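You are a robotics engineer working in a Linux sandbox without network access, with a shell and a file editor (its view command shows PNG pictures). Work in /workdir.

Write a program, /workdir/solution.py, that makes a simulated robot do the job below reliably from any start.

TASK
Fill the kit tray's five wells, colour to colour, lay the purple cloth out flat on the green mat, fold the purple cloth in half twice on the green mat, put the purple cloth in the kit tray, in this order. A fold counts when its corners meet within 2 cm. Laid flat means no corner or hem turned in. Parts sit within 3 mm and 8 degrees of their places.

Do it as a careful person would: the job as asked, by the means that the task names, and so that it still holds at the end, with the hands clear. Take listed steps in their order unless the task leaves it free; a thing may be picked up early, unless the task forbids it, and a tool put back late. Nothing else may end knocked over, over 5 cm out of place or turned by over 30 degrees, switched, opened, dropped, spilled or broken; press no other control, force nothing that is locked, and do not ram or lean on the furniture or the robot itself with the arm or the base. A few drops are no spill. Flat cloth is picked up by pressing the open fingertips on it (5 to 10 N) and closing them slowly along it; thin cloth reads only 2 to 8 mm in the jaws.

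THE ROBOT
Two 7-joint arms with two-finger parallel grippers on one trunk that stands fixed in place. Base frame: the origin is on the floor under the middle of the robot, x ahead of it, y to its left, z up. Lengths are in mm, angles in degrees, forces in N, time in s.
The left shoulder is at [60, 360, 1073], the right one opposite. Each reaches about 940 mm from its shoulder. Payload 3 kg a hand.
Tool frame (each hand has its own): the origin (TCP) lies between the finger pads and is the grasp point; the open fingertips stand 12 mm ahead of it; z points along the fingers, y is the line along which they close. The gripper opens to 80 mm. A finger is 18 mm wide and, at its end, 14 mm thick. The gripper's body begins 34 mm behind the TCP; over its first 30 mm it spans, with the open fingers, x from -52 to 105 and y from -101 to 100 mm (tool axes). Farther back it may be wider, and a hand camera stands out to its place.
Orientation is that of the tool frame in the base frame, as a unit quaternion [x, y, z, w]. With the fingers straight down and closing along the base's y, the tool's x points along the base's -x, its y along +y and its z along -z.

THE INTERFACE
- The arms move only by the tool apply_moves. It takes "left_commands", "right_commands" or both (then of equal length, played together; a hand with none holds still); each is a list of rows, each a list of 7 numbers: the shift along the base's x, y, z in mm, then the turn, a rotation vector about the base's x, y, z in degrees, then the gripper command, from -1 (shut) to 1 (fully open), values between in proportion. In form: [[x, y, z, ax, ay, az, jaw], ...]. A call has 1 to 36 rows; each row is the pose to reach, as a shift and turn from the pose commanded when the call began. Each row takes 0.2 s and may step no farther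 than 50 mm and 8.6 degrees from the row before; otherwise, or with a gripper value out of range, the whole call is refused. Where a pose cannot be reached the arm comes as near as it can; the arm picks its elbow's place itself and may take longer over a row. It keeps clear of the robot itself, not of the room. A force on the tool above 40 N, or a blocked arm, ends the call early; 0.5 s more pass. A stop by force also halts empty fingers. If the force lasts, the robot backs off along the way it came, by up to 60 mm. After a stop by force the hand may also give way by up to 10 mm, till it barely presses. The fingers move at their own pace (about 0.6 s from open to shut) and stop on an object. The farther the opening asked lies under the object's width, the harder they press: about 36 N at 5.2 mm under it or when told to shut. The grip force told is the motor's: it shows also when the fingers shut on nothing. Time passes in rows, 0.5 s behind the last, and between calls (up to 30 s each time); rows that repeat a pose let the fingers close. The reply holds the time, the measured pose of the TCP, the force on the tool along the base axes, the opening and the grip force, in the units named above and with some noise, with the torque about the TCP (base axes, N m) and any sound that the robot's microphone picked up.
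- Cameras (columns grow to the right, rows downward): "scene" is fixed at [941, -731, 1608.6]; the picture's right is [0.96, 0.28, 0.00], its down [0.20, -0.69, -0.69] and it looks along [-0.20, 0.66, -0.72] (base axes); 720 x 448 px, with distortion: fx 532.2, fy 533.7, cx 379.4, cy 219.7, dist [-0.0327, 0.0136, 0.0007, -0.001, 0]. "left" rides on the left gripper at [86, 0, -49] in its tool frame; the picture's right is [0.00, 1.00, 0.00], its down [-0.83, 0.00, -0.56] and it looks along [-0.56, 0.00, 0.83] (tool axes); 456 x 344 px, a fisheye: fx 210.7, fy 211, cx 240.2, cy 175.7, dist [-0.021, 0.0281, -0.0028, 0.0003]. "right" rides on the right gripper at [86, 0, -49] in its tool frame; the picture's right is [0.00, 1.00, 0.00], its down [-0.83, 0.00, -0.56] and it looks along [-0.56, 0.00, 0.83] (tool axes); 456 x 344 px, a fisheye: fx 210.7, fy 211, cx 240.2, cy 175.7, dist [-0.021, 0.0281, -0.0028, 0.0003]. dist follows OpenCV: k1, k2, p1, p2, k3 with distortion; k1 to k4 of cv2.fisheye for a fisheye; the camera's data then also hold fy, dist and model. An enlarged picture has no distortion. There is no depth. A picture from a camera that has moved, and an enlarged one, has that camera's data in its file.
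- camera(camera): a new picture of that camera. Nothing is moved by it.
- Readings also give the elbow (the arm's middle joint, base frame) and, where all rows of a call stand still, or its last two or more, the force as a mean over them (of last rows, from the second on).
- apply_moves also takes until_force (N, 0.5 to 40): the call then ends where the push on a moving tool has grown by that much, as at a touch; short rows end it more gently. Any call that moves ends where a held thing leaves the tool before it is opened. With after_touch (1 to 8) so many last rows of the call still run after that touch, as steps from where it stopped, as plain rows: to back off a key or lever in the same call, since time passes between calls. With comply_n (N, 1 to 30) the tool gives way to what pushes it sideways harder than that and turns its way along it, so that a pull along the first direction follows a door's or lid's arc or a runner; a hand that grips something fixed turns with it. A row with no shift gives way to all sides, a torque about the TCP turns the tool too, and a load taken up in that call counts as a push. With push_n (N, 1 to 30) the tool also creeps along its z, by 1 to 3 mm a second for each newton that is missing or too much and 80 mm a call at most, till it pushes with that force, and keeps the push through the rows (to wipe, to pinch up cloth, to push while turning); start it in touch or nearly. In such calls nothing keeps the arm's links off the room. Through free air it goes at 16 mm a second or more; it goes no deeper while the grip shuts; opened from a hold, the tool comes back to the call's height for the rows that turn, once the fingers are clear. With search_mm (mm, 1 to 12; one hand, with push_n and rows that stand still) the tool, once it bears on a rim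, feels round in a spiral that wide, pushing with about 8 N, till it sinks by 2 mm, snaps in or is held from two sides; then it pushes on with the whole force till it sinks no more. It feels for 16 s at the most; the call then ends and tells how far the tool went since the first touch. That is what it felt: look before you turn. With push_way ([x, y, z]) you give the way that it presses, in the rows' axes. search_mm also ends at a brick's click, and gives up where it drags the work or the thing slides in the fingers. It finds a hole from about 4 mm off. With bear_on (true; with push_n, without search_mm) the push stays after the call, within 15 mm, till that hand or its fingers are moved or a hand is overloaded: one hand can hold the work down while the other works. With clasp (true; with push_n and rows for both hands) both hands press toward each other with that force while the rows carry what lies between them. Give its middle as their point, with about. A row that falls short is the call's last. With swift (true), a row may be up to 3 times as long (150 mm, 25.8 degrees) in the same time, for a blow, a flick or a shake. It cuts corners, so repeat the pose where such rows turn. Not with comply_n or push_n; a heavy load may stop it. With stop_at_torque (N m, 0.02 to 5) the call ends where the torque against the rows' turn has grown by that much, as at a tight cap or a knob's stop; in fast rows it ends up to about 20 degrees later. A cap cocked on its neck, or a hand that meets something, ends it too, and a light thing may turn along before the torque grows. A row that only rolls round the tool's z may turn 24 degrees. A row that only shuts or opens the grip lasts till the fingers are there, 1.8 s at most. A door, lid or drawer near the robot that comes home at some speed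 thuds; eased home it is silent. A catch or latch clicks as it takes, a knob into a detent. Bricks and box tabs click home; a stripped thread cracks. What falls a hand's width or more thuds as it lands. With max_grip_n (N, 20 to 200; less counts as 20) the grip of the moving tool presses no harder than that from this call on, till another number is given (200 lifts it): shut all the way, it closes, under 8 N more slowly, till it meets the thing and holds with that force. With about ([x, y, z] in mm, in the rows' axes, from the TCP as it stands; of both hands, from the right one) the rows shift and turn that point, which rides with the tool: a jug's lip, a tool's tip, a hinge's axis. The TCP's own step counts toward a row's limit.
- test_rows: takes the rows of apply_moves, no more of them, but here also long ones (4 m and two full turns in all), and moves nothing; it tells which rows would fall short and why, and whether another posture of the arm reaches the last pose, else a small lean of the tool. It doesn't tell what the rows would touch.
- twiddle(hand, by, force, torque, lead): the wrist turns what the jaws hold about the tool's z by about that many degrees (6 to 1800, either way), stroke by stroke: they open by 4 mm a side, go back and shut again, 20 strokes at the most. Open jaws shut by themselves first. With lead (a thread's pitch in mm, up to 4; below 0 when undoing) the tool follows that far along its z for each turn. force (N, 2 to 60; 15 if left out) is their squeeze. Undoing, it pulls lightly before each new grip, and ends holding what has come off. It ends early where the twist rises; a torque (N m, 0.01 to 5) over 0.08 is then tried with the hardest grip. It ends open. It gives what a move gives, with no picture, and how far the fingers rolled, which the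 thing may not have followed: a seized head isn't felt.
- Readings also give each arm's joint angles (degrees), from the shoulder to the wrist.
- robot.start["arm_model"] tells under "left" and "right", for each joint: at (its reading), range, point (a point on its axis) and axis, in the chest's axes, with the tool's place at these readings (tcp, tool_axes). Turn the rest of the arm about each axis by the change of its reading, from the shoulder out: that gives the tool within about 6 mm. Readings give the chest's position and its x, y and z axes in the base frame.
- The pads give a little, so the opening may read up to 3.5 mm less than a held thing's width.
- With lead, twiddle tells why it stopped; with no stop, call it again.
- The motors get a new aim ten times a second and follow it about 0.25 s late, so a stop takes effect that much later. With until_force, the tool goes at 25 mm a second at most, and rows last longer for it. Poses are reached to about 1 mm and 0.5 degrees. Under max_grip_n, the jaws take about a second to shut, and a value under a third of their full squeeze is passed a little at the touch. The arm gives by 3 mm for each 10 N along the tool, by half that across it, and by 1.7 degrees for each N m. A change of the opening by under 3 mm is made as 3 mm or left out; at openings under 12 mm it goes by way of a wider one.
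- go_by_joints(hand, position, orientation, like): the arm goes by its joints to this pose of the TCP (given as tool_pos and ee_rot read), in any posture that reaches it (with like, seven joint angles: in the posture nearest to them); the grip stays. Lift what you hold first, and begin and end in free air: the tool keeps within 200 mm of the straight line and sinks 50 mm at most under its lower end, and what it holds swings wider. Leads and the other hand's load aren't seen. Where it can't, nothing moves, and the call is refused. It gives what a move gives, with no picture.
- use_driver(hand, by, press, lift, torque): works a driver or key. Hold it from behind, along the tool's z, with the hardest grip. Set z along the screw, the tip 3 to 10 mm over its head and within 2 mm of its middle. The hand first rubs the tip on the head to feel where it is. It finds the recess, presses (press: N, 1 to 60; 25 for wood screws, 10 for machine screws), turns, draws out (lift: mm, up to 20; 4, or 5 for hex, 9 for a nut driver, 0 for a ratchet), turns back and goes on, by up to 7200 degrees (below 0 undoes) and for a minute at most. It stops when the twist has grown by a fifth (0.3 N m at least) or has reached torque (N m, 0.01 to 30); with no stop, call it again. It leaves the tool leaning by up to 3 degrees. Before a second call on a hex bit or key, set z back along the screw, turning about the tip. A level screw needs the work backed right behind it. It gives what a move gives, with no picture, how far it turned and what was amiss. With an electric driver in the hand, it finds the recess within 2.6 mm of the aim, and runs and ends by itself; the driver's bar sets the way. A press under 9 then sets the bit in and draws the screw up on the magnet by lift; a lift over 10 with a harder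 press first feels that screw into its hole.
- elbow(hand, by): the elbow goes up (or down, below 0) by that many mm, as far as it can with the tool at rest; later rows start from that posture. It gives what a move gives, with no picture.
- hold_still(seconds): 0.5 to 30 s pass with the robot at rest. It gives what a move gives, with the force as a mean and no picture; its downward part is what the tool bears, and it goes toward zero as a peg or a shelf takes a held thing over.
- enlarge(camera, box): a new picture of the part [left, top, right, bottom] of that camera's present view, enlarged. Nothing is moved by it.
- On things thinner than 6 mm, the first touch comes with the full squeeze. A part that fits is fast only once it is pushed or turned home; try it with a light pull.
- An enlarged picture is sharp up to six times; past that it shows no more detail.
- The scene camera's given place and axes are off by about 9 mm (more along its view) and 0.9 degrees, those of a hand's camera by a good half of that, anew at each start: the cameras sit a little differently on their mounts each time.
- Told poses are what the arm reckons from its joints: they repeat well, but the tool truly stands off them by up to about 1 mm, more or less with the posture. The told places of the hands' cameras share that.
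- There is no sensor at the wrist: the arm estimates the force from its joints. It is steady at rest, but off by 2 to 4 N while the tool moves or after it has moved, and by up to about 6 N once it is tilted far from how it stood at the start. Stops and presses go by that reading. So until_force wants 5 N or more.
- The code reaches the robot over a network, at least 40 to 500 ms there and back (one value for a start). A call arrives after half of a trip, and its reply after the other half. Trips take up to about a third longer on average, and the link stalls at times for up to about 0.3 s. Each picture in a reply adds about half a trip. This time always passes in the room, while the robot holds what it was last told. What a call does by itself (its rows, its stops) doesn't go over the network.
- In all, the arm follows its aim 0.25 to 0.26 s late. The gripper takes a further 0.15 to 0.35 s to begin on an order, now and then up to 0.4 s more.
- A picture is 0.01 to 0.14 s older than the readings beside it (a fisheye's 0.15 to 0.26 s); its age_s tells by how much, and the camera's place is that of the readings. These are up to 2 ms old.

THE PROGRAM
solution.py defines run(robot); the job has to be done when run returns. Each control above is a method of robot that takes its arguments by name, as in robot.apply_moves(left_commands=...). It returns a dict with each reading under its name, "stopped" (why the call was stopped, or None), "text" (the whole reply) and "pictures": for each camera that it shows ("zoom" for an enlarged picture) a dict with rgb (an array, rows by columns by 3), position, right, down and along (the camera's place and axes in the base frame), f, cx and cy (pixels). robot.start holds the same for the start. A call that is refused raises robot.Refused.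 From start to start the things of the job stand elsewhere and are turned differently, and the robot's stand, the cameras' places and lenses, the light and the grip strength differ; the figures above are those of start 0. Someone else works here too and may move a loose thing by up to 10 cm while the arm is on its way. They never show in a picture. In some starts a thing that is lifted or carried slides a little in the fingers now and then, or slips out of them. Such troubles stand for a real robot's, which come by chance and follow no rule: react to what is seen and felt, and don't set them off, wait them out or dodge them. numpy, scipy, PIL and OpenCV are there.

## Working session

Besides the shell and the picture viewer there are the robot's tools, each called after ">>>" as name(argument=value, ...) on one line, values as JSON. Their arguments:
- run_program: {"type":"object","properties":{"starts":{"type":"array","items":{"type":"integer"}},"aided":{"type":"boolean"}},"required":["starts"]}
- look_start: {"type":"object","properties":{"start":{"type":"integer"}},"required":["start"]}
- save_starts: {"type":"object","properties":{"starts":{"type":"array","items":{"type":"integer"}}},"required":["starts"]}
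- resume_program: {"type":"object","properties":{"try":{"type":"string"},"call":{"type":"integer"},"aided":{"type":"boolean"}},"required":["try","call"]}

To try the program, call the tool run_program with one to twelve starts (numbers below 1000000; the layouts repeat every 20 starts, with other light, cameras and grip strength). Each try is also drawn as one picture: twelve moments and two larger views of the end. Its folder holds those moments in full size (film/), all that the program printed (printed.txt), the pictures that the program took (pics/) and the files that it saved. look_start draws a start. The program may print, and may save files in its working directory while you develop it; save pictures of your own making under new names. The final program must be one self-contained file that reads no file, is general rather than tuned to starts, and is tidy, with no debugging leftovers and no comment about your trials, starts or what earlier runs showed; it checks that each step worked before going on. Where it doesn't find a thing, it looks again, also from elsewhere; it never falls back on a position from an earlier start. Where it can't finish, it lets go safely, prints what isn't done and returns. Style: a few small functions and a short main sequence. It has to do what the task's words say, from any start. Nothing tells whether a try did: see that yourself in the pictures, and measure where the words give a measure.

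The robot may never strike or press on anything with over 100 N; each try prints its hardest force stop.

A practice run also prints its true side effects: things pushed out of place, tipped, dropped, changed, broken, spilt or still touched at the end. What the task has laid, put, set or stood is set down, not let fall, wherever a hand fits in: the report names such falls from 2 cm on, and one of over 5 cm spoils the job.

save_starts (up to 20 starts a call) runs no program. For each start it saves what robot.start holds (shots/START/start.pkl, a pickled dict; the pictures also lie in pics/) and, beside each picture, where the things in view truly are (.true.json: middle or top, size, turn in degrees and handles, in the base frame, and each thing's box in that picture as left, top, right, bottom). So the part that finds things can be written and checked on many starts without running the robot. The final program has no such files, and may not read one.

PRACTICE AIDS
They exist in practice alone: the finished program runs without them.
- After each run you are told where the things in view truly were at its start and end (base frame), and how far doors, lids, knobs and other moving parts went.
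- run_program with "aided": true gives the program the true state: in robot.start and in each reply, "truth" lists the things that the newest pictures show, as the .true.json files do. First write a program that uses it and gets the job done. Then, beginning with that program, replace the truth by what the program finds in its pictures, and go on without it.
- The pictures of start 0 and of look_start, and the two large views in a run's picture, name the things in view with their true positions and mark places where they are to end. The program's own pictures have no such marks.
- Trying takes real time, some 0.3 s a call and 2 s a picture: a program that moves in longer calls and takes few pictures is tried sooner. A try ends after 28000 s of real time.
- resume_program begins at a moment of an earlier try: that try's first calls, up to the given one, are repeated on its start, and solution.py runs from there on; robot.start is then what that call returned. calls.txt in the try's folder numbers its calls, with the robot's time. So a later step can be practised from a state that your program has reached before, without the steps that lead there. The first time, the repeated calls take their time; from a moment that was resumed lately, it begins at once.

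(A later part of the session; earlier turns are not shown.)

```bash
cd /workdir; cat > dev/a_base.py <<'E'
"""Pack the cleaning kit: five parts into their wells, then the purple cloth laid flat, folded twice and put in."""
from collections import namedtuple

import cv2
import numpy as np
from scipy.ndimage import map_coordinates
from scipy.optimize import least_squares
from scipy.spatial.transform import Rotation

HANDS = ("left", "right")
UP = np.array([0.0, 0.0, 1.0])
CAMERA_AHEAD = {"left": 180.0, "right": -180.0}  # the roll that puts a hand's camera on its far side
LOOK_DOWN = 34.0                                 # the tilt at which that camera looks straight down


class Trouble(Exception):
    """A step could not be done."""


# ---------------------------------------------------------------- geometry

def unit(v):
    v = np.asarray(v, float)
    return v / np.linalg.norm(v, axis=-1, keepdims=True)


def dist(a, b):
    return np.linalg.norm(np.asarray(a, float) - b, axis=-1)


def wrap(angle):
    return (angle + 180.0) % 360.0 - 180.0


def bearing(v):
    return float(np.degrees(np.arctan2(v[1], v[0])))


def toward(angle):
    return np.stack([np.cos(np.radians(angle)), np.sin(np.radians(angle))], -1)


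def at_height(points, z):
    points = np.asarray(points, float)[..., :2]
    return np.concatenate([points, np.full(points.shape[:-1] + (1,), float(z))], -1)


def around(centre, radius):
    """Points on the ball of that radius, to frame a picture."""
    return np.asarray(centre, float) + radius * np.vstack([np.eye(3), -np.eye(3)])


def attitude(heading, tilt, roll):
    """Fingers down, leaning by tilt toward heading, rolled about their own axis."""
    return Rotation.from_euler("ZYZ", [heading, 180.0 - tilt, roll], degrees=True)


# ---------------------------------------------------------------- pictures

HUES = {"red": (-14, 11, 0.45), "orange": (11, 29, 0.55), "yellow": (34, 60, 0.56), "green": (90, 175, 0.2),
        "blue": (198, 240, 0.33), "purple": (247, 310, 0.2)}  # hue from, hue to, least saturation
MAT_TINT = np.array([0.68, 1.0, 0.80])


class View:
    """A picture with its camera model; mount corrects the camera's told place, gain its colour cast."""

    def __init__(self, pic, mount, gain):
        self.pic, self.gain = pic, gain
        axes = np.array([pic["right"], pic["down"], pic["along"]], float).T
        self.origin = np.array(pic["position"], float) + axes @ mount[:3]
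        self.axes = axes @ Rotation.from_rotvec(mount[3:], degrees=True).as_matrix()
        self.K = np.array([[pic["f"], 0, pic["cx"]], [0, pic.get("fy", pic["f"]), pic["cy"]], [0, 0, 1.0]])
        self.fisheye = pic.get("model") == "fisheye"
        self.lens = np.array(pic.get("dist", np.zeros(5)), float)
        self.size = np.array(np.shape(pic["rgb"])[1::-1])

    def on_plane(self, pixels, z):
        undistort = cv2.fisheye.undistortPoints if self.fisheye else cv2.undistortPoints
        flat = undistort(np.asarray(pixels, float).reshape(-1, 1, 2), self.K, self.lens).reshape(-1, 2)
        rays = np.c_[flat, np.ones(len(flat))] @ self.axes.T
        return self.origin + rays * (z - self.origin[2]) / np.minimum(rays[:, 2:], -1e-3)

    def pixels(self, points):
        local = (np.asarray(points, float) - self.origin) @ self.axes
        flat = local[..., :2] / np.maximum(local[..., 2:], 1e-3)
        r = np.maximum(np.linalg.norm(flat, axis=-1, keepdims=True), 1e-9)
        if self.fisheye:
            a = np.arctan(r)
            flat = flat * a * (1 + sum(k * a ** (2 * i + 2) for i, k in enumerate(self.lens))) / r
        else:
            flat = flat * (1 + self.lens[0] * r ** 2 + self.lens[1] * r ** 4)
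        return flat * np.diag(self.K)[:2] + self.K[:2, 2]

    def sample(self, image, points):
        """The values of image where those points show."""
        px = self.pixels(points)
        return map_coordinates(image.astype(np.float32), [px[..., 1], px[..., 0]], order=1)

    def colours(self, blur=0.8):
        rgb = np.asarray(self.pic["rgb"], np.float32) * np.float32(self.gain / 255)
        return cv2.GaussianBlur(rgb, (0, 0), blur) + 1e-3

    def mask(self, colour):
        """Where that colour shows; "mat" and "pot" are the bluer and the purer green."""
        rgb = self.colours(1.3 if colour in ("mat", "pot") else 0.8)
        hue, saturation, value = cv2.split(cv2.cvtColor(rgb, cv2.COLOR_RGB2HSV))
        low, high, least = HUES.get(colour, HUES["green"])
        mask = ((hue - low) % 360 < high - low) & (saturation > least) & (saturation * value > 0.035)
        if colour in ("mat", "pot"):
            mask &= (rgb[..., 2] < 0.93 * MAT_TINT[2] * rgb[..., 1]) == (colour == "pot")
        return mask.astype(np.uint8)


def blobs(mask, least=20):
    """The connected patches of a mask, largest first."""
    count, labels, stats, _ = cv2.connectedComponentsWithStats(mask)
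    order = sorted(range(1, count), key=lambda k: -stats[k, cv2.CC_STAT_AREA])
    return [(labels == k).astype(np.uint8) for k in order if stats[k, cv2.CC_STAT_AREA] >= least]


def rim_of(mask):
    contours = cv2.findContours(mask, cv2.RETR_EXTERNAL, cv2.CHAIN_APPROX_NONE)[0]
    return max(contours, key=len)[:, 0].astype(float)


# ---------------------------------------------------------------- the robot

class Rig:
    """The two arms and their cameras. A pose is [x, y, z, heading, tilt, roll, opening]."""

    def __init__(self, robot):
        self.robot, self.reading = robot, robot.start
        self.angles = {h: self.read_angles(h) for h in HANDS}
        self.opening = {h: float(self.reading[h + "_width"]) for h in HANDS}
        self.mount = {h: np.zeros(6) for h in HANDS}
        self.gain = {h: np.ones(3) for h in HANDS}
        chest = np.array(self.reading["chest position"], float)
        self.shoulder = {h: chest + robot.start["arm_model"][h]["point"][0] for h in HANDS}
        self.lens = {h: self.in_tool_frame(h, robot.start["pictures"][h]) for h in HANDS}
        self.table = 740.0  # a first guess, measured along with the cameras' mounts

    def read_angles(self, hand):
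        return np.array([bearing(-self.turn(hand).apply([1, 0, 0])), 0.0, 0.0])

    def in_tool_frame(self, hand, pic):
        back = self.turn(hand).inv()
        axes = {k: back.apply(np.array(pic[k], float)) for k in ("right", "down", "along")}
        return dict(pic, position=back.apply(pic["position"] - self.at(hand)), **axes)

    def at(self, hand):
        return np.array(self.reading[hand + "_tool_pos"], float)

    def turn(self, hand):
        return Rotation.from_quat(self.reading[hand + "_ee_rot"])

    def pose(self, hand):
        return np.r_[self.at(hand), self.angles[hand], self.opening[hand]]

    def width(self, hand):
        return self.reading[hand + "_width"]

    def radial(self, hand, point):
        return bearing(np.asarray(point)[:2] - self.shoulder[hand][:2])

    def spare_reach(self, hand, pose):
        """How much farther the wrist could stretch from the shoulder at this pose."""
        along = attitude(*pose[3:6]).apply(UP)
        out = np.asarray(pose[:3], float) - 207 * along - self.shoulder[hand]
        return 716 - np.linalg.norm(out - 88 * unit(out - (out @ along) * along))

    def rows(self, hand, path):
        back = self.turn(hand).inv()
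        return [np.r_[p[:3] - self.at(hand), (attitude(*p[3:6]) * back).as_rotvec(degrees=True),
                      np.clip(p[6] / 40 - 1, -1, 1)].tolist() for p in np.asarray(path, float)]

    def can_reach(self, hand, path):
        return "every row is in reach" in self.robot.test_rows(**{hand + "_commands": self.rows(hand, path)})["text"]

    def play(self, paths, **options):
        """Runs the hands through their rows of poses; tells why they stopped, if they did."""
        for first in range(0, len(next(iter(paths.values()))), 36):
            piece = {h: np.array(path[first:first + 36], float) for h, path in paths.items()}
            commands = {h + "_commands": self.rows(h, path) for h, path in piece.items()}
            self.reading = self.robot.apply_moves(**commands, **options)
            for hand, path in piece.items():
                off = [(attitude(*p[3:6]) * self.turn(hand).inv()).magnitude() for p in path]
                last = path[np.argmin(off)] if self.reading["stopped"] else path[-1]
                self.angles[hand], self.opening[hand] = last[3:6], path[-1][6]
            if self.reading["stopped"]:
                break
        return self.reading["stopped"]

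    def move(self, ways, step=45.0, rest=0, **options):
        """Takes each hand through its waypoints, easing in and out. What a waypoint leaves out stays as it was."""
        knots = {}
        for hand, way in ways.items():
            points = [self.pose(hand)]
            for point in way:
                points.append(np.r_[point, points[-1][len(point):]])
            knots[hand] = np.array(points)
        legs = [np.diff(points, axis=0) for points in knots.values()]
        cost = np.max([np.maximum(dist(d[:, :3], 0) / step, np.abs(d[:, 3:6]).sum(1) / 7.5) for d in legs], axis=0)
        clock = np.r_[0, np.cumsum(np.maximum(cost, 1e-3))]
        count = int(np.ceil(clock[-1]))
        pace = np.r_[1, 2, np.full(count - 2, 3), 2, 1] if count > 2 else np.ones(count)
        times = np.r_[np.cumsum(pace) / pace.sum(), np.ones(rest)] * clock[-1]
        return self.play({h: np.array([np.interp(times, clock, column) for column in points.T]).T
                          for h, points in knots.items()}, **options)

    def go(self, hand, *way, **options):
        return self.move({hand: way}, **options)

    def jaws(self, hands, opening, rows=4, **options):
        return self.play({h: [np.r_[self.pose(h)[:6], opening]] * rows for h in hands}, **options)

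    def view(self, hand, pic):
        return View(pic, self.mount[hand], self.gain[hand])

    def look(self, hand):
        return self.view(hand, self.robot.camera(camera=hand)["pictures"][hand])

    def zoom(self, hand, points):
        """An enlarged picture from the hand's camera that takes in those points."""
        lens, turn = self.lens[hand], self.turn(hand)
        axes = {k: turn.apply(lens[k]) for k in ("right", "down", "along")}
        whole = self.view(hand, dict(lens, position=self.at(hand) + turn.apply(lens["position"]), **axes))
        px = whole.pixels(np.reshape(points, (-1, 3)))
        low = np.clip(px.min(0) - 3, 0, whole.size - 30)
        high = np.clip(px.max(0) + 3, low + 30, whole.size)
        reply = self.robot.enlarge(camera=hand, box=[int(v) for v in (*low, *high)])
        return self.view(hand, reply["pictures"]["zoom"])

    def eye_pose(self, hand, eye, heading, tilt=LOOK_DOWN):
        """The pose that brings the hand's camera to that place."""
        angles = [heading, tilt, CAMERA_AHEAD[hand]]
        return np.r_[eye - attitude(*angles).apply(self.lens[hand]["position"]), angles]

    def balance(self, hand):
        """Takes the colour cast out of a camera's pictures by the mat's green."""
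        self.gain[hand] = np.ones(3)
        view = self.look(hand)
        green = view.colours()[view.mask("green") > 0]
        if len(green) > 2000:
            self.gain[hand] = MAT_TINT / np.median(green / green[:, 1:2], axis=0)

E
cat > dev/b_parts.py <<'E'

# ---------------------------------------------------------------- the tray

# A part is a solid of revolution. Its coloured pieces and its dark top are convex lists of (height, radius).
# It is gripped at the height grip with the hand leaning by tilt, and goes in after the parts named in after.
Part = namedtuple("Part", "colour side ring grip tilt after pieces top")
PARTS = [
    Part("green", -14, 20.35, 40, 36, (), [[(0, 17.8), (31, 18.5), (45, 18.5), (46, 17.5)]], []),
    Part("orange", 75, 23.25, 46, 40, (), [[(0, 20), (25, 21), (48, 16), (59, 6)]], [(59, 5.6), (88, 2)]),
    Part("blue", 29, 17.3, 65, 36, ("green", "orange"),
         [[(0, 14.7), (28, 15.1), (68, 15.1), (74, 9.3)], [(74, 9.3), (100, 9.3)]], []),
    Part("red", -85, 10.35, 46, 30, (), [[(0, 7.6), (50, 7.7)]], [(50.5, 7.2), (66, 7.2)]),
    Part("yellow", -53, 13.35, 70, 32, ("green", "red"), [[(0, 10.5), (50, 10.5), (55, 8.7)]],
         [(55, 8.5), (76, 12), (83, 9)]),
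]
FLOOR, RING, WALL = 4.0, 21.0, 26.0  # heights in the tray over the table


class Tray(namedtuple("Tray", "middle yaw")):
    """Its x runs from the cloth's compartment to the row of wells."""

    def place(self, x, y):
        return self.middle + np.multiply.outer(x, toward(self.yaw)) + np.multiply.outer(y, toward(self.yaw + 90))

    def well(self, part):
        return self.place(95.75, part.side)

    def walls(self):
        x, y = np.linspace(-128, 128, 33), np.linspace(-104, 104, 27)
        return np.vstack([self.place(x, 0 * x + s * 104) for s in (-1, 1)]
                         + [self.place(0 * y + s * 128, y) for s in (-1, 1)])


def search_tray(view, z, low, high, grain=1.5):
    """Slides and turns the pattern of five coloured rings over that part of the table."""
    grid = np.stack(np.meshgrid(np.arange(low[0], high[0], grain), np.arange(low[1], high[1], grain)), -1)
    r = np.hypot(*np.mgrid[-20:21, -20:21]) * grain
    fits = []
    for part in PARTS:
        ring, beside = abs(r - part.ring) < 1.6, abs(abs(r - part.ring) - 5.5) < 1.0
        found = view.sample(view.mask(part.colour), at_height(grid, z))
        fit = cv2.filter2D(found, -1, np.float32(ring / ring.sum() - beside / beside.sum()))
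        fits.append(cv2.dilate(np.maximum(fit, 0), np.ones((2, 2))))
    best = (0.0, None)
    for yaw in np.arange(-180.0, 180.0, 2.0):
        shifts = [np.c_[np.eye(2), -part.side * toward(yaw + 90) / grain] for part in PARTS]
        score = sum(cv2.warpAffine(fit, shift, fit.shape[::-1]) for fit, shift in zip(fits, shifts))
        if score.max() > max(best[0], 1.0):
            row = grid[np.unravel_index(score.argmax(), score.shape)]
            best = (score.max(), Tray(row - 95.75 * toward(yaw), yaw))
    return best[1]


def ring_centre(view, part, guess, z):
    """The middle of a well's ring near guess, or None where no whole ring shows."""
    rgb, centre = view.colours(), np.array(guess, float)
    chroma = (rgb.max(2) - rgb.min(2)) * cv2.dilate(view.mask(part.colour), np.ones((5, 5)))
    spokes = toward(np.arange(0, 360, 7.5))
    for span in (7.0, 4.0, 3.0):
        radii = part.ring + np.linspace(-span, span, 41)
        weight = view.sample(chroma, at_height(centre + spokes[:, None] * radii[:, None], z))
        weight = np.maximum(weight - 0.5 * weight.max(1, keepdims=True), 0)
        seen = weight.max(1) > 0.015
        if seen.sum() < 30:
            return None
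        ridge = centre + spokes[seen] * (weight[seen] @ radii / weight[seen].sum(1))[:, None]
        fit = least_squares(lambda p: dist(ridge, p[:2]) - p[2], [*centre, part.ring], loss="cauchy", f_scale=0.3)
        centre = fit.x[:2]
    return centre if np.sum(abs(fit.fun) < 0.4) > 28 and abs(fit.x[2] / part.ring - 1) < 0.15 else None


def frame_wells(rig, hand, tray):
    return rig.zoom(hand, at_height(tray.place(np.array([60, 60, 130, 130]), np.array([-110, 110] * 2)),
                                    rig.table + RING))


def find_tray(rig):
    """Looks for the tray from one place after another."""
    for eye in ([720, -160], [680, 40], [740, -380], [560, -160]):
        rig.go("right", rig.eye_pose("right", np.r_[eye, rig.table + 340], rig.radial("right", eye)), rest=1)
        rig.balance("right")
        low, high = np.add(eye, [-200, -260]), np.add(eye, [300, 260])
        view = rig.zoom("right", at_height([low, high], rig.table))
        tray = search_tray(view, rig.table + RING, low, high)
        if tray:
            return tray
    raise Trouble("the kit tray was not found")


def calibrate(rig, hand, tray, poses):
    """Fits the camera's mount, the table's height and the tray's place to views of the rings from those poses."""
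    shots = []
    for pose in poses:
        rig.go(hand, pose, rest=1)
        view, z = frame_wells(rig, hand, tray), rig.table + RING
        near = search_tray(view, z, tray.place(95.75, 0) - 130, tray.place(95.75, 0) + 130)
        rings = [(part, ring_centre(view, part, near.well(part), z)) for part in PARTS] if near else []
        rings = [(part, centre) for part, centre in rings if centre is not None]
        if len(rings) >= 4:
            shots.append((view.pic, [part for part, _ in rings], view.pixels(at_height([c for _, c in rings], z))))

    def misses(p):
        model = Tray(p[7:9], p[9])
        gaps = [View(pic, p[:6], 1).on_plane(px, p[6] + RING)[:, :2] - [model.well(part) for part in parts]
                for pic, parts, px in shots]
        return np.r_[np.concatenate(gaps).ravel() / 0.3, p[:3] / 4, p[3:6] / 0.5]

    if len(shots) < 3:
        return None
    fit = least_squares(misses, np.r_[np.zeros(6), rig.table, tray.middle, tray.yaw])
    log("calib", hand, fit.x, np.abs(fit.fun[:-6]).max() * .3, len(shots))
    if np.abs(fit.fun[:-6]).max() > 5:
        return None
    rig.mount[hand], rig.table = fit.x[:6], fit.x[6]
    return Tray(fit.x[7:9], fit.x[9])


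def measure_tray(rig):
    for _ in range(3):
        tray = find_tray(rig)
        row = at_height(tray.place(95.75, 0), rig.table)
        out = rig.radial("right", row)
        poses = [rig.eye_pose("right", row + np.r_[-back * toward(out + turn), height], out + turn, tilt)
                 for back, height, turn, tilt in ((70, 310, 0, 55), (45, 250, 40, 28), (25, 230, 0, 22),
                                                  (55, 230, -35, 44))]
        tray = calibrate(rig, "right", tray, poses)
        if tray:
            return tray
    raise Trouble("the tray's wells could not be measured")


# ---------------------------------------------------------------- seeing the parts

Stance = namedtuple("Stance", "foot axis")


def skin(profile, stance, count=32):
    """Points on the circles of a profile."""
    side = unit(np.cross(stance.axis, [0.31, 0.57, 0.76]))
    spokes = toward(np.arange(count) * 360 / count) @ [side, np.cross(stance.axis, side)]
    return np.vstack([stance.foot + height * stance.axis + radius * spokes for height, radius in profile])


def whole_profile(part):
    return np.array(sum(part.pieces, []) + part.top, float)


def outside(view, profile, stance, px):
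    """By how many pixels px lie outside the outline of a convex piece."""
    points = view.pixels(skin(profile, stance))
    hull = points[cv2.convexHull(np.float32(points), returnPoints=False)[:, 0]]
    normals = unit((np.roll(hull, -1, 0) - hull) @ [[0, -1], [1, 0]] + 1e-9)
    return (px @ normals.T - (hull * normals).sum(1)).max(1)


def outside_colour(view, part, stance, px):
    gap = np.min([outside(view, piece, stance, px) for piece in part.pieces], axis=0)
    hides = part.top and (view.origin - stance.foot) @ stance.axis > part.top[0][0]
    return np.maximum(gap, -outside(view, part.top, stance, px)) if hides else gap


def part_mask(view, part):
    return cv2.morphologyEx(view.mask("pot" if part.colour == "green" else part.colour), cv2.MORPH_OPEN,
                            np.ones((3, 3)))


def fit_part(view, part, blob, guess, slack):
    """Fits a part's outline to a patch of its colour. slack: how far it may shift (mm) and turn (degrees).

    Gives its stance, and how well outline and patch then agree (0 to 1).
    """
    px = rim_of(blob)
    px = px[np.all((px > 1) & (px < view.size - 2), axis=1)]
    px = px[::max(1, len(px) // 200)]
    pivot = guess.foot + part.grip * guess.axis
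    grain = (pivot - view.origin) @ view.axes[:, 2] / view.K[0, 0]

    def stance(p):
        axis = Rotation.from_rotvec(p[3:] * slack[3:], degrees=True).apply(guess.axis)
        return Stance(pivot + p[:3] * slack[:3] - part.grip * axis, axis)

    def misses(p, scale):
        gap = (outside_colour(view, part, stance(p), px) + 0.5) * grain / scale
        return np.r_[np.sign(gap) * np.sqrt(np.log1p(gap ** 2)), p]

    p = np.zeros(6)
    for scale in (4.0, 1.5, max(0.4, grain)):
        p = least_squares(misses, p, args=(scale,), max_nfev=15).x
    rows, columns = np.mgrid[0:view.size[1]:2, 0:view.size[0]:2]
    box = view.pixels(skin(whole_profile(part), stance(p)))
    near = (columns >= box[:, 0].min()) & (columns <= box[:, 0].max()) \
        & (rows >= box[:, 1].min()) & (rows <= box[:, 1].max())
    inside = outside_colour(view, part, stance(p), np.c_[columns[near], rows[near]]) < 0
    both = np.sum(inside & (blob[::2, ::2][near] > 0))
    return stance(p), both / max(inside.sum() + blob[::2, ::2].sum() - both, 1)


def find_part(view, part, table):
    """The part as it stands or lies on the table, with the fit's quality; (None, 0) where it does not show."""
    profile = np.array(sum(part.pieces, []))
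    length, radius = profile.max(0)
    best = (None, 0.0)
    for blob in blobs(part_mask(view, part))[:6]:
        spots = view.on_plane(np.argwhere(blob)[:, ::-1], table + radius)
        middle = view.on_plane(np.argwhere(blob)[:, ::-1].mean(0), table + length / 2)[0]
        if not radius < 2 * dist(spots, spots.mean(0)).max() < 4 * length:
            continue
        tries = [fit_part(view, part, blob, Stance(at_height(middle, table), UP), np.array([20, 20, .3, .1, .1, .1]))]
        if tries[0][1] < 0.8:
            axis = np.linalg.svd(spots - spots.mean(0), full_matrices=False)[2][0]
            tries += [fit_part(view, part, blob, Stance(spots.mean(0) - way * length / 2, way),
                               np.array([20, 20, .3, .1, .1, 30])) for way in (axis, -axis)]
        best = max(tries + [best], key=lambda found: found[1])
    return best


def survey(rig, tray, parts):
    """Where the loose parts are. Those that do not show well are looked for from other places."""
    found = {}
    for eye, target in (([800, -170], [610, -160]), ([720, -380], [620, -200]), ([720, 60], [640, -100]),
                        ([620, -160], [760, -160]), ([560, -420], [720, -400]), ([600, 60], [720, 120])):
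        eye, target = np.r_[eye, rig.table + 270], np.r_[target, rig.table]
        heading = rig.radial("right", eye)
        lean = np.degrees(np.arctan2((target - eye)[:2] @ toward(heading), 270))
        rig.go("right", rig.eye_pose("right", eye, heading, np.clip(LOOK_DOWN + lean + 12, 8, 55)), rest=1)
        view = rig.zoom("right", [around(target, 120), around(target + [0, 140, 0], 90),
                                  around(target - [0, 140, 0], 90)])
        for part in parts:
            if found.get(part.colour, (None, 0))[1] < 0.7:
                stance, quality = find_part(view, part, rig.table)
                log("survey", part.colour, stance, quality)
                if quality > max(0.5, found.get(part.colour, (None, 0))[1]):
                    found[part.colour] = (stance, quality)
        if all(found.get(part.colour, (None, 0))[1] >= 0.7 for part in parts):
            break
    return {colour: stance for colour, (stance, _) in found.items()}


def refit(rig, part, guess, slack):
    """A close look at a part that is thought to have that stance."""
    view = rig.zoom("right", [around(guess.foot + h * guess.axis, r + 12) for h, r in whole_profile(part)])
    wanted = np.zeros(view.size[::-1], np.uint8)
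    cv2.fillConvexPoly(wanted, cv2.convexHull(np.int32(view.pixels(skin(whole_profile(part), guess)))), 1)
    blob = max(blobs(part_mask(view, part)), key=lambda b: np.sum(b & wanted), default=None)
    if blob is None or not np.any(blob & wanted):
        return guess, 0.0
    res = fit_part(view, part, blob, guess, np.array(slack, float))
    log("refit", part.colour, guess, res); sketch(view, part, res[0], blob)
    return res


# ---------------------------------------------------------------- moving the parts

def solid_points(part, stance):
    heights, radii = whole_profile(part).T
    steps = np.linspace(0, heights[-1], 12)
    return skin(list(zip(steps, np.interp(steps, heights, radii))) + [(heights[-1], 0)], stance, 12)


def obstacles(rig, tray, stances, without):
    solids = [solid_points(part, stances[part.colour]) for part in PARTS
              if part.colour in stances and part is not without]
    return np.vstack(solids + [at_height(tray.walls(), rig.table + WALL)])


def clearance(pose, points):
    """The least gap between the hand at that pose and those points."""
    local = attitude(*pose[3:6]).inv().apply(points - pose[:3])
    local[:, 1] = abs(local[:, 1])
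    gap = pose[6] / 2
    boxes = np.array([[[-9, gap, -10], [9, gap + 14, 12]], [[-11, gap, -34], [11, gap + 28, -10]],
                      [[-52, -1, -160], [105, 101, -34]]])
    over = np.maximum(boxes[:, :1] - local, local - boxes[:, 1:])
    return np.min(dist(np.maximum(over, 0), 0) + np.minimum(over.max(-1), 0))


def best_grip(rig, point, tilt, opening, points):
    """The pose at that point whose heading keeps the hand clearest of the points, with its clearance."""
    out = rig.radial("right", point)
    poses = [np.r_[point, out + turn, tilt, CAMERA_AHEAD["right"], opening] for turn in range(-130, 61, 5)]
    poses = [pose for pose in poses if rig.spare_reach("right", pose) > 6]
    gaps = [min(clearance(pose + np.r_[0, 0, rise, 0, 0, 0, 0], points) for rise in (0, 15, 30, 50))
            for pose in poses]
    ranked = sorted(zip(poses, gaps), key=lambda found: 0.03 * abs(found[0][3] - out) - min(found[1], 12))
    for pose, gap in ranked[:8]:
        if rig.can_reach("right", [pose + np.r_[0, 0, 100, 0, 0, 0, 0], pose]):
            return pose, gap
    return None, -np.inf


def grip_width(part):
    heights, radii = whole_profile(part).T
    return 2 * np.interp(np.linspace(part.grip - 12, part.grip + 6, 7), heights, radii).max()


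def pick_pose(rig, tray, stances, part):
    point = stances[part.colour].foot + part.grip * UP
    return best_grip(rig, point, part.tilt, grip_width(part) + 16, obstacles(rig, tray, stances, part))


def pick(rig, part, stance, pose):
    """Grips a standing part and lifts it; tells whether it came along."""
    ahead = np.r_[25 * toward(pose[3]), 0]
    rig.go("right", np.r_[pose[:2] + ahead[:2], rig.table + 150, pose[3:]], rest=1)
    seen, quality = refit(rig, part, stance, [10, 10, .3, .1, .1, .1])
    if quality < 0.6 or dist(seen.foot, stance.foot) > 6:
        return False
    point = at_height(seen.foot, rig.table + part.grip)
    rig.go("right", at_height(point, rig.table + 135), point + 25 * UP, step=35)
    stopped = rig.go("right", point, step=12)
    if not stopped:
        rig.jaws(["right"], 0, rows=7, max_grip_n=25)
    held = not stopped and abs(rig.width("right") - grip_width(part)) < 7
    if not held:
        rig.jaws(["right"], pose[6])
    rig.go("right", point + 120 * UP, step=30)
    return held


def insert(rig, tray, part, pose):
    """Sets the held part into its well, by the seen places of its foot and of the ring; tells whether it sat down."""
    z = rig.table + RING
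    well, foot = tray.well(part), -part.grip * UP
    before = at_height(well - 65 * toward(tray.yaw), z + 25) - foot
    rig.go("right", np.r_[at_height(before, rig.at("right")[2]), pose[3:6]])
    for _ in range(4):
        rig.go("right", before, rest=1)
        held, quality = refit(rig, part, Stance(rig.at("right") - part.grip * UP, UP), [3, 3, 4, 3, 3, .1])
        if quality < 0.5 or rig.width("right") < 5:
            return False
        foot = held.foot - rig.at("right")
        ring = ring_centre(rig.zoom("right", around(at_height(well, z), 40)), part, well, z)
        log("ring", ring, well, "foot", foot, held.axis)
        if ring is None:
            return False
        rig.go("right", at_height(ring, z + 20) - foot, step=25)
        rig.go("right", at_height(ring, z + 5) - foot, step=10, rest=1)
        rig.go("right", at_height(ring, rig.table + FLOOR - 6) - foot, step=5, until_force=7)
        depth = z - (rig.at("right") + foot)[2]
        log("depth", depth)
        if depth > 10:
            rig.jaws(["right"], rig.width("right") + 9)
            rig.go("right", rig.at("right") + np.r_[-30 * toward(pose[3]), 50], rig.at("right") + [-40, 0, 110], step=25)
            return True
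        rig.go("right", at_height(ring, z + 25) - foot, step=15)
    return False


def fill_wells(rig):
    tray = measure_tray(rig)
    seated = {}
    for _ in range(12):
        todo = [part for part in PARTS if part.colour not in seated]
        if not todo:
            return tray
        stances = {**survey(rig, tray, todo), **seated}
        ready = [part for part in todo if part.colour in stances and all(c in seated for c in part.after)]
        plans = []
        for part in ready:
            plans.append((part, *pick_pose(rig, tray, stances, part)))
            if plans[-1][2] > 4:
                break
        part, pose, gap = max(plans, key=lambda plan: plan[2])
        home = Stance(at_height(tray.well(part), rig.table + FLOOR), UP)
        put, put_gap = best_grip(rig, home.foot + part.grip * UP, part.tilt, grip_width(part) + 9,
                                 obstacles(rig, tray, stances, part))
        log("plan", part.colour, pose, gap, put, put_gap)
        if pick(rig, part, stances[part.colour], pose) and insert(rig, tray, part, put):
            seated[part.colour] = home
    raise Trouble("the wells are not all filled")

E
cat > dev/z_dev.py <<'E'

# ---- dev only
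import time, pickle
np.set_printoptions(precision=2, suppress=True, linewidth=220)
_L = open("log.txt", "w", buffering=1); _N = [0]; _T = {}
def log(*a):
    print(*[round(float(v), 2) if isinstance(v, (float, np.floating)) else v for v in a], file=_L)
def save(name, rgb):
    _N[0] += 1; cv2.imwrite(f"d{_N[0]:03d}_{name}.jpg", np.ascontiguousarray(rgb[..., ::-1])); log("saved", f"d{_N[0]:03d}_{name}")
def sketch(view, part, stance, blob):
    im = np.array(view.pic["rgb"]).copy()
    for p in rim_of(blob).astype(int): im[p[1], p[0]] = (255, 0, 255)
    for pr in part.pieces + ([part.top] if part.top else []):
        cv2.polylines(im, [cv2.convexHull(np.int32(view.pixels(skin(pr, stance)) * 16))], True, (255, 255, 255), 1, cv2.LINE_AA, 4)
    save(part.colour, im)
class Spy:
    def __init__(s, robot): s.r = robot; s.start = robot.start; s.Refused = robot.Refused; s.n = 0
    def __getattr__(s, name):
        def call(**kw):
            t = time.time(); r = getattr(s.r, name)(**kw); s.n += 1
            for th in r.get("truth", []) or []: _T[th["name"] + ("_top" if "top" in th else "")] = th
            if "t" in r:
                hs = [h for h in HANDS if h + "_commands" in kw] or HANDS
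                extra = [k for k in r if k not in s.start and "joints allow" not in k and "mean force" not in k and k != "truth"]
                log(f"#{s.n} t={r['t']} ({time.time()-t:.0f}s) {name}", {k: v for k, v in kw.items() if "commands" not in k} or "",
                    *[f"{h[0]}:{r[h+'_tool_pos']} F{r[h+'_force']} w{r[h+'_width']} g{r[h+'_finger_force']}" for h in hs], (r["stopped"] or "")[:90], {k: r[k] for k in extra} or "")
            elif name == "test_rows":
                if "every row" not in r["text"]: log(f"#{s.n}", r["text"][:200])
            return r
        return call
def truth():
    t = _T.get("purple cloth")
    if t: log("TRUTH", np.array(t["own_corners"]).astype(int).tolist(), t["top_z"], t["lies_open"])
    return t
E
cat > dev/m_parts.py <<'E'
def run(robot):
    rig = Rig(Spy(robot))
    rig.move({"right": [[590,-200,1030,10,34,-180,80]], "left": [[500,380,1060,0,34,180,80]]})
    tray = fill_wells(rig)
    rig.go("right", [700,-130,930,15,50,-180], rest=1)
    frame_wells(rig, "right", tray)
E
cat dev/a_base.py dev/b_parts.py dev/z_dev.py dev/m_parts.py > solution.py
cat > dev/t1.py <<'E'
import sys,os,glob,pickle; os.chdir('/workdir/dev/tmp'); exec(open('/workdir/solution.py').read())
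for f in sorted(glob.glob('/workdir/runs/005*/views.pkl'))[:5]:
    out,T=pickle.load(open(f,'rb')); t=time.time()
    v=View(out['over'],np.zeros(6),np.ones(3)); tr=search_tray(v,761,[520,-420],[1020,100]); print(tr,time.time()-t)
    v=View(out['rings'][0],np.zeros(6),np.ones(3)); tr=search_tray(v,761,[740,-240],[1000,20]); print(tr,[ring_centre(v,p,tr.well(p),761) for p in PARTS])
    v=View(out['parts'],np.zeros(6),np.ones(3)); t=time.time()
    for p,n in zip(PARTS,['gel pot','air bulb','pocket spray','lens pen','key brush']): print('  ',p.colour,find_part(v,p,740),T[n]['centre'])
    print(time.time()-t)
E
mkdir -p dev/tmp; python3 dev/t1.py
```

```text
Tray(middle=array([ 767.81, -106.84]), yaw=np.float64(2.0)) 0.34720420837402344
Tray(middle=array([ 768.75, -106.5 ]), yaw=np.float64(0.0)) [array([ 863.69, -121.64]), array([863.17, -35.88]), array([863.44, -80.18]), array([ 864.13, -190.21]), array([ 863.94, -159.3 ])]
   green (Stance(foot=array([598.13,  -7.43, 739.78]), axis=array([ 0., -0.,  1.])), np.float64(0.9112903225806451)) [602.0, -9.0, 763.0]
   orange (Stance(foot=array([ 658.31, -303.51,  739.86]), axis=array([0., 0., 1.])), np.float64(0.9322033898305084)) [661.0, -312.0, 784.0]
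   blue (Stance(foot=array([572.6 , -80.13, 739.86]), axis=array([ 0., -0.,  1.])), np.float64(0.7899408284023669)) [574.0, -82.0, 790.0]
   red (Stance(foot=array([ 860.07, -186.81,  740.01]), axis=array([ 0., -0.,  1.])), np.float64(0.30708661417322836)) [606.0, -135.0, 773.0]
   yellow (Stance(foot=array([ 564.13, -237.48,  740.  ]), axis=array([-0., -0.,  1.])), np.float64(0.8481012658227848)) [567.0, -243.0, 781.0]
1.4399831295013428
Tray(middle=array([ 778.25, -102.  ]), yaw=np.float64(0.0)) 0.32556986808776855
Tray(middle=array([ 771.75, -106.5 ]), yaw=np.float64(0.0)) [array([ 867.1, -120.9]), array([867.19, -33.96]), array([867.16, -78.93]), array([ 867.03, -189.99]), array([ 867.05, -158.89])]
   green (Stance(foot=array([592.88,  -7.75, 739.8 ]), axis=array([ 0., -0.,  1.])), np.float64(0.9285714285714286)) [592.0, -15.0, 763.0]
   orange (Stance(foot=array([ 631.96, -267.89,  740.04]), axis=array([-0., -0.,  1.])), np.float64(0.9237804878048781)) [630.0, -276.0, 784.0]
   blue (Stance(foot=array([616.95, -86.69, 739.87]), axis=array([ 0., -0.,  1.])), np.float64(0.8105263157894737)) [615.0, -91.0, 790.0]
   red (Stance(foot=array([ 911.89, -209.37,  747.7 ]), axis=array([-0.84,  0.54,  0.  ])), np.float64(0.25274725274725274)) [597.0, -139.0, 773.0]
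   yellow (Stance(foot=array([ 597.81, -182.42,  740.01]), axis=array([-0., -0.,  1.])), np.float64(0.76)) [597.0, -188.0, 781.0]
1.943183183670044
Tray(middle=array([ 767.81, -109.84]), yaw=np.float64(2.0)) 0.32102036476135254
Tray(middle=array([ 771.75, -105.  ]), yaw=np.float64(0.0)) [array([ 865.9, -120.3]), array([864.85, -36.98]), array([865.38, -79.94]), array([ 866.8 , -187.33]), array([ 866.4 , -157.06])]
   green (Stance(foot=array([587.18, -26.47, 739.78]), axis=array([ 0., -0.,  1.])), np.float64(0.8567493112947658)) [584.0, -21.0, 763.0]
   orange (Stance(foot=array([ 663.64, -312.46,  739.79]), axis=array([0., 0., 1.])), np.float64(0.8928571428571429)) [663.0, -319.0, 784.0]
   blue (Stance(foot=array([567.16, -90.31, 739.85]), axis=array([ 0., -0.,  1.])), np.float64(0.8023598820058997)) [563.0, -87.0, 790.0]
   red (Stance(foot=array([ 858.17, -189.5 ,  740.  ]), axis=array([-0., -0.,  1.])), np.float64(0.22764227642276422)) [568.0, -185.0, 773.0]
   yellow (Stance(foot=array([ 627.3 , -254.32,  739.97]), axis=array([0., 0., 1.])), np.float64(0.7857142857142857)) [626.0, -258.0, 781.0]
1.0413758754730225
Tray(middle=array([ 782.75, -103.5 ]), yaw=np.float64(0.0)) 0.33817148208618164
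Tray(middle=array([ 776.25, -103.5 ]), yaw=np.float64(0.0)) [array([ 871.6 , -118.78]), array([871.1 , -31.26]), array([871.34, -76.54]), array([ 872.01, -188.33]), array([ 871.83, -157.02])]
   green (Stance(foot=array([583.24, -16.69, 739.73]), axis=array([ 0., -0.,  1.])), np.float64(0.9230769230769231)) [579.0, -19.0, 763.0]
   orange (Stance(foot=array([ 615.88, -266.89,  739.89]), axis=array([-0.,  0.,  1.])), np.float64(0.9252336448598131)) [610.0, -271.0, 784.0]
   blue (Stance(foot=array([581.76, -89.63, 739.85]), axis=array([ 0., -0.,  1.])), np.float64(0.819620253164557)) [577.0, -91.0, 790.0]
   red (Stance(foot=array([ 884.92, -191.06,  740.01]), axis=array([ 0., -0.,  1.])), np.float64(0.3103448275862069)) [566.0, -155.0, 773.0]
   yellow (Stance(foot=array([ 604.39, -195.21,  740.  ]), axis=array([ 0., -0.,  1.])), np.float64(0.9090909090909091)) [600.0, -198.0, 781.0]
0.7831993103027344
Tray(middle=array([ 784.31, -109.84]), yaw=np.float64(2.0)) 0.3046712875366211
Tray(middle=array([ 779.25, -103.5 ]), yaw=np.float64(0.0)) [array([ 873.98, -118.45]), array([873.24, -28.84]), array([873.61, -75.15]), array([ 874.62, -189.97]), array([ 874.33, -157.74])]
   green (Stance(foot=array([580.38, -13.57, 739.78]), axis=array([ 0., -0.,  1.])), np.float64(0.9526315789473684)) [576.0, -15.0, 763.0]
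   orange (Stance(foot=array([ 603.13, -272.95,  740.04]), axis=array([-0., -0.,  1.])), np.float64(0.9661538461538461)) [597.0, -273.0, 784.0]
   blue (Stance(foot=array([591.73, -95.69, 739.85]), axis=array([ 0., -0.,  1.])), np.float64(0.9047619047619048)) [588.0, -97.0, 790.0]
   red (Stance(foot=array([ 889.22, -193.31,  740.01]), axis=array([0., 0., 1.])), np.float64(0.38235294117647056)) [620.0, -144.0, 773.0]
   yellow (Stance(foot=array([ 889.97, -158.26,  740.  ]), axis=array([-0., -0.,  1.])), np.float64(0.6111111111111112)) [603.0, -195.0, 781.0]
0.5411641597747803
```

>>> run_program(starts=[0,16,18,13])

```text
start 0: the program crashed; ended at 186 s after 183 calls; force stops 0; side effects: none; picture: runs/006_start0/film.png
truly, at the start (base frame, mm): air bulb middle [661.0, -312.0, 784.0], turned -93.0 degrees; pocket spray middle [574.0, -82.0, 790.0], turned -85.0 degrees; gel pot middle [602.0, -9.0, 763.0], turned -107.0 degrees; key brush middle [567.0, -243.0, 781.0], turned -90.0 degrees; lens pen middle [606.0, -135.0, 773.0], turned -105.0 degrees; purple cloth middle [796.0, -354.0, 760.0], its own corners [[742.0, -428.0, 742.0], [810.0, -381.0, 741.0], [921.0, -359.0, 741.0], [690.0, -273.0, 741.0]], 31% lying open; green mat top [885.0, 360.0, 740.0], turned -90.0 degrees; kit tray top [745.0, -110.0, 744.0], turned -90.0 degrees; kit tray middle [776.0, -110.0, 753.0], turned -90.0 degrees; portable drive middle [660.0, -510.0, 748.0], turned -86.0 degrees
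truly, at the end (base frame, mm): air bulb middle [871.0, -36.0, 788.0], turned -141.0 degrees; pocket spray middle [873.0, -81.0, 794.0], turned -66.0 degrees; gel pot middle [873.0, -124.0, 767.0], turned -26.0 degrees; key brush middle [567.0, -243.0, 781.0], turned -90.0 degrees; lens pen middle [606.0, -135.0, 773.0], turned -105.0 degrees; purple cloth middle [796.0, -354.0, 760.0], its own corners [[742.0, -428.0, 742.0], [810.0, -381.0, 741.0], [921.0, -359.0, 741.0], [690.0, -273.0, 741.0]], 31% lying open; green mat top [885.0, 360.0, 740.0], turned -90.0 degrees; kit tray top [745.0, -110.0, 744.0], turned -90.0 degrees; kit tray middle [776.0, -110.0, 753.0], turned -90.0 degrees; blue t-shirt middle [804.0, 554.0, 786.0], its own corners (two of the hem, then the upper outer ends) [[902.0, 510.0, 742.0], [870.0, 529.0, 741.0], [901.0, 593.0, 770.0], [900.0, 579.0, 744.0]], the middle of its top edge [745.0, 575.0, 819.0], 12% lying open; portable drive middle [660.0, -510.0, 748.0], turned -86.0 degrees
truly, parts that move: flat mailing box left back ear turns from 90 (shut) to 0 (open) degrees: 0 at the start, 0 to 0 on the way, 0 at the end; flat mailing box left front ear turns from 90 (shut) to 0 (open) degrees: -0 at the start, -0 to -0 on the way, -0 at the end; flat mailing box left side turns from 90 (shut) to 0 (open) degrees: 0 at the start, 0 to 0 on the way, 0 at the end; flat mailing box front wall turns from 90 (shut) to 0 (open) degrees: -0 at the start, -0 to -0 on the way, -0 at the end; flat mailing box wall top turns from 90 (shut) to 0 (open) degrees: -0 at the start, -0 to -0 on the way, -0 at the end; flat mailing box left lid wing turns from 90 (shut) to 0 (open) degrees: 0 at the start, 0 to 0 on the way, 0 at the end
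Traceback (most recent call last):
  File "solution.py", line 655, in run
    tray = fill_wells(rig)
  File "solution.py", line 616, in fill_wells
    raise Trouble("the wells are not all filled")
<run_path>.Trouble: the wells are not all filled

start 16: the program crashed; ended at 184 s after 183 calls; force stops 0; side effects: none; picture: runs/006_start16/film.png
truly, at the start (base frame, mm): air bulb middle [671.0, -316.0, 784.0], turned -86.0 degrees; pocket spray middle [566.0, -100.0, 790.0], turned -84.0 degrees; gel pot middle [599.0, 0.0, 763.0], turned -67.0 degrees; key brush middle [586.0, -217.0, 781.0], turned -84.0 degrees; lens pen middle [613.0, -56.0, 773.0], turned -98.0 degrees; purple cloth middle [796.0, -354.0, 760.0], its own corners [[742.0, -428.0, 742.0], [810.0, -381.0, 741.0], [921.0, -359.0, 741.0], [690.0, -273.0, 741.0]], 31% lying open; green mat top [885.0, 360.0, 740.0], turned -90.0 degrees; kit tray top [745.0, -110.0, 744.0], turned -90.0 degrees; portable drive middle [660.0, -510.0, 748.0], turned -86.0 degrees; flat mailing box left front ear middle [643.0, -601.0, 741.0], turned to -0.0 degrees (shut 90.0, open 0.0); flat mailing box left side middle [740.0, -601.0, 741.0], turned to 0.0 degrees (shut 90.0, open 0.0); usb hub middle [800.0, -510.0, 749.0], turned -95.0 degrees; flat mailing box inner wall middle [594.0, -725.0, 741.0], turned to 0.0 degrees (shut 90.0, open 0.0); flat mailing box wall top middle [620.0, -725.0, 741.0], turned to -0.0 degrees (shut 90.0, open 0.0); flat mailing box front wall middle [646.0, -725.0, 741.0], turned to -0.0 degrees (shut 90.0, open 0.0)
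truly, at the end (base frame, mm): air bulb middle [871.0, -36.0, 788.0], turned -99.0 degrees; pocket spray middle [872.0, -82.0, 794.0], turned -52.0 degrees; gel pot middle [872.0, -124.0, 767.0], turned 6.0 degrees; key brush middle [586.0, -217.0, 781.0], turned -84.0 degrees; lens pen middle [613.0, -56.0, 773.0], turned -98.0 degrees; purple cloth middle [796.0, -354.0, 760.0], its own corners [[742.0, -428.0, 742.0], [810.0, -381.0, 741.0], [921.0, -359.0, 741.0], [690.0, -273.0, 741.0]], 31% lying open; green mat top [885.0, 360.0, 740.0], turned -90.0 degrees; kit tray top [745.0, -110.0, 744.0], turned -90.0 degrees; kit tray middle [776.0, -110.0, 753.0], turned -90.0 degrees; blue t-shirt middle [804.0, 554.0, 786.0], its own corners (two of the hem, then the upper outer ends) [[902.0, 510.0, 742.0], [870.0, 529.0, 741.0], [901.0, 593.0, 770.0], [900.0, 579.0, 744.0]], the middle of its top edge [745.0, 575.0, 819.0], 12% lying open
truly, parts that move: flat mailing box left front ear turns from 90 (shut) to 0 (open) degrees: -0 at the start, -0 to -0 on the way, -0 at the end; flat mailing box left side turns from 90 (shut) to 0 (open) degrees: 0 at the start, 0 to 0 on the way, 0 at the end; flat mailing box inner wall turns from 90 (shut) to 0 (open) degrees: 0 at the start, 0 to 0 on the way, 0 at the end; flat mailing box wall top turns from 90 (shut) to 0 (open) degrees: -0 at the start, -0 to -0 on the way, -0 at the end; flat mailing box front wall turns from 90 (shut) to 0 (open) degrees: -0 at the start, -0 to -0 on the way, -0 at the end; flat mailing box left back ear turns from 90 (shut) to 0 (open) degrees: 0 at the start, 0 to 0 on the way, 0 at the end; flat mailing box left lid wing turns from 90 (shut) to 0 (open) degrees: 0 at the start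, 0 to 0 on the way, 0 at the end
Traceback (most recent call last):
  File "solution.py", line 655, in run
    tray = fill_wells(rig)
  File "solution.py", line 616, in fill_wells
    raise Trouble("the wells are not all filled")
<run_path>.Trouble: the wells are not all filled

start 18: the program crashed; ended at 150 s after 165 calls; force stops 0; side effects: none; picture: runs/006_start18/film.png
truly, at the start (base frame, mm): air bulb middle [630.0, -333.0, 784.0], turned -60.0 degrees; pocket spray middle [602.0, -93.0, 790.0], turned -92.0 degrees; gel pot middle [586.0, -1.0, 763.0], turned -92.0 degrees; key brush middle [602.0, -198.0, 781.0], turned -60.0 degrees; lens pen middle [561.0, -94.0, 773.0], turned -77.0 degrees; purple cloth middle [796.0, -354.0, 760.0], its own corners [[742.0, -428.0, 742.0], [810.0, -380.0, 741.0], [921.0, -359.0, 741.0], [690.0, -272.0, 741.0]], 31% lying open; green mat top [885.0, 360.0, 740.0], turned -90.0 degrees; kit tray top [745.0, -110.0, 744.0], turned -90.0 degrees; portable drive middle [660.0, -510.0, 748.0], turned -86.0 degrees; usb hub middle [800.0, -510.0, 749.0], turned -95.0 degrees; flat mailing box left front ear middle [644.0, -601.0, 741.0], turned to -0.0 degrees (shut 90.0, open 0.0); kit tray middle [776.0, -110.0, 753.0], turned -90.0 degrees; flat mailing box left side middle [740.0, -601.0, 741.0], turned to 0.0 degrees (shut 90.0, open 0.0)
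truly, at the end (base frame, mm): air bulb middle [872.0, -36.0, 788.0], turned -55.0 degrees; pocket spray middle [872.0, -81.0, 794.0], turned -44.0 degrees; gel pot middle [873.0, -124.0, 767.0], turned -45.0 degrees; key brush middle [602.0, -198.0, 781.0], turned -60.0 degrees; lens pen middle [561.0, -94.0, 773.0], turned -77.0 degrees; purple cloth middle [796.0, -354.0, 760.0], its own corners [[742.0, -428.0, 742.0], [810.0, -380.0, 741.0], [921.0, -359.0, 741.0], [690.0, -272.0, 741.0]], 31% lying open; green mat top [885.0, 360.0, 740.0], turned -90.0 degrees; kit tray top [745.0, -110.0, 744.0], turned -90.0 degrees; kit tray middle [776.0, -110.0, 753.0], turned -90.0 degrees; blue t-shirt middle [804.0, 554.0, 786.0], its own corners (two of the hem, then the upper outer ends) [[902.0, 511.0, 742.0], [870.0, 530.0, 741.0], [900.0, 594.0, 770.0], [900.0, 579.0, 744.0]], the middle of its top edge [745.0, 576.0, 819.0], 12% lying open
truly, parts that move: flat mailing box left front ear turns from 90 (shut) to 0 (open) degrees: -0 at the start, -0 to -0 on the way, -0 at the end; flat mailing box left side turns from 90 (shut) to 0 (open) degrees: 0 at the start, 0 to 0 on the way, 0 at the end; flat mailing box left back ear turns from 90 (shut) to 0 (open) degrees: 0 at the start, 0 to 0 on the way, 0 at the end; flat mailing box front wall turns from 90 (shut) to 0 (open) degrees: -0 at the start, -0 to -0 on the way, -0 at the end; flat mailing box wall top turns from 90 (shut) to 0 (open) degrees: -0 at the start, -0 to -0 on the way, -0 at the end; flat mailing box left lid wing turns from 90 (shut) to 0 (open) degrees: 0 at the start, 0 to 0 on the way, 0 at the end
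Traceback (most recent call last):
  File "solution.py", line 655, in run
    tray = fill_wells(rig)
  File "solution.py", line 616, in fill_wells
    raise Trouble("the wells are not all filled")
<run_path>.Trouble: the wells are not all filled

start 13: the program crashed; ended at 275 s after 219 calls; force stops 0; side effects: none; picture: runs/006_start13/film.png
truly, at the start (base frame, mm): air bulb middle [583.0, -305.0, 784.0], turned -77.0 degrees; pocket spray middle [588.0, -94.0, 790.0], turned -74.0 degrees; gel pot middle [602.0, -28.0, 763.0], turned -67.0 degrees; key brush middle [654.0, -276.0, 781.0], turned -64.0 degrees; lens pen middle [580.0, -195.0, 773.0], turned -111.0 degrees; purple cloth middle [796.0, -354.0, 760.0], its own corners [[742.0, -428.0, 742.0], [810.0, -380.0, 741.0], [921.0, -359.0, 741.0], [690.0, -272.0, 741.0]], 31% lying open; green mat top [885.0, 360.0, 740.0], turned -90.0 degrees; kit tray top [745.0, -110.0, 744.0], turned -90.0 degrees; portable drive middle [660.0, -510.0, 748.0], turned -86.0 degrees; flat mailing box left front ear middle [644.0, -601.0, 741.0], turned to -0.0 degrees (shut 90.0, open 0.0); kit tray middle [776.0, -110.0, 753.0], turned -90.0 degrees
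truly, at the end (base frame, mm): air bulb middle [872.0, -35.0, 788.0], turned -71.0 degrees; pocket spray middle [872.0, -81.0, 794.0], turned -36.0 degrees; gel pot middle [873.0, -123.0, 767.0], turned 19.0 degrees; key brush middle [654.0, -276.0, 781.0], turned -64.0 degrees; lens pen middle [580.0, -195.0, 773.0], turned -111.0 degrees; purple cloth middle [796.0, -354.0, 760.0], its own corners [[742.0, -428.0, 742.0], [810.0, -380.0, 741.0], [921.0, -359.0, 741.0], [690.0, -272.0, 741.0]], 31% lying open; green mat top [885.0, 360.0, 740.0], turned -90.0 degrees; kit tray top [745.0, -110.0, 744.0], turned -90.0 degrees; kit tray middle [776.0, -110.0, 753.0], turned -90.0 degrees; portable drive middle [660.0, -510.0, 748.0], turned -86.0 degrees; blue t-shirt middle [804.0, 554.0, 786.0], its own corners (two of the hem, then the upper outer ends) [[902.0, 511.0, 742.0], [870.0, 530.0, 741.0], [900.0, 594.0, 770.0], [900.0, 579.0, 744.0]], the middle of its top edge [745.0, 576.0, 819.0], 12% lying open; usb hub middle [800.0, -510.0, 749.0], turned -95.0 degrees
truly, parts that move: flat mailing box left front ear turns from 90 (shut) to 0 (open) degrees: -0 at the start, -0 to -0 on the way, -0 at the end; flat mailing box left back ear turns from 90 (shut) to 0 (open) degrees: 0 at the start, 0 to 0 on the way, 0 at the end; flat mailing box left side turns from 90 (shut) to 0 (open) degrees: 0 at the start, 0 to 0 on the way, 0 at the end; flat mailing box front wall turns from 90 (shut) to 0 (open) degrees: -0 at the start, -0 to -0 on the way, -0 at the end; flat mailing box wall top turns from 90 (shut) to 0 (open) degrees: -0 at the start, -0 to -0 on the way, -0 at the end; flat mailing box inner wall turns from 90 (shut) to 0 (open) degrees: 0 at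 the start, 0 to 0 on the way, 0 at the end
Traceback (most recent call last):
  File "solution.py", line 655, in run
    tray = fill_wells(rig)
  File "solution.py", line 616, in fill_wells
    raise Trouble("the wells are not all filled")
<run_path>.Trouble: the wells are not all filled
```

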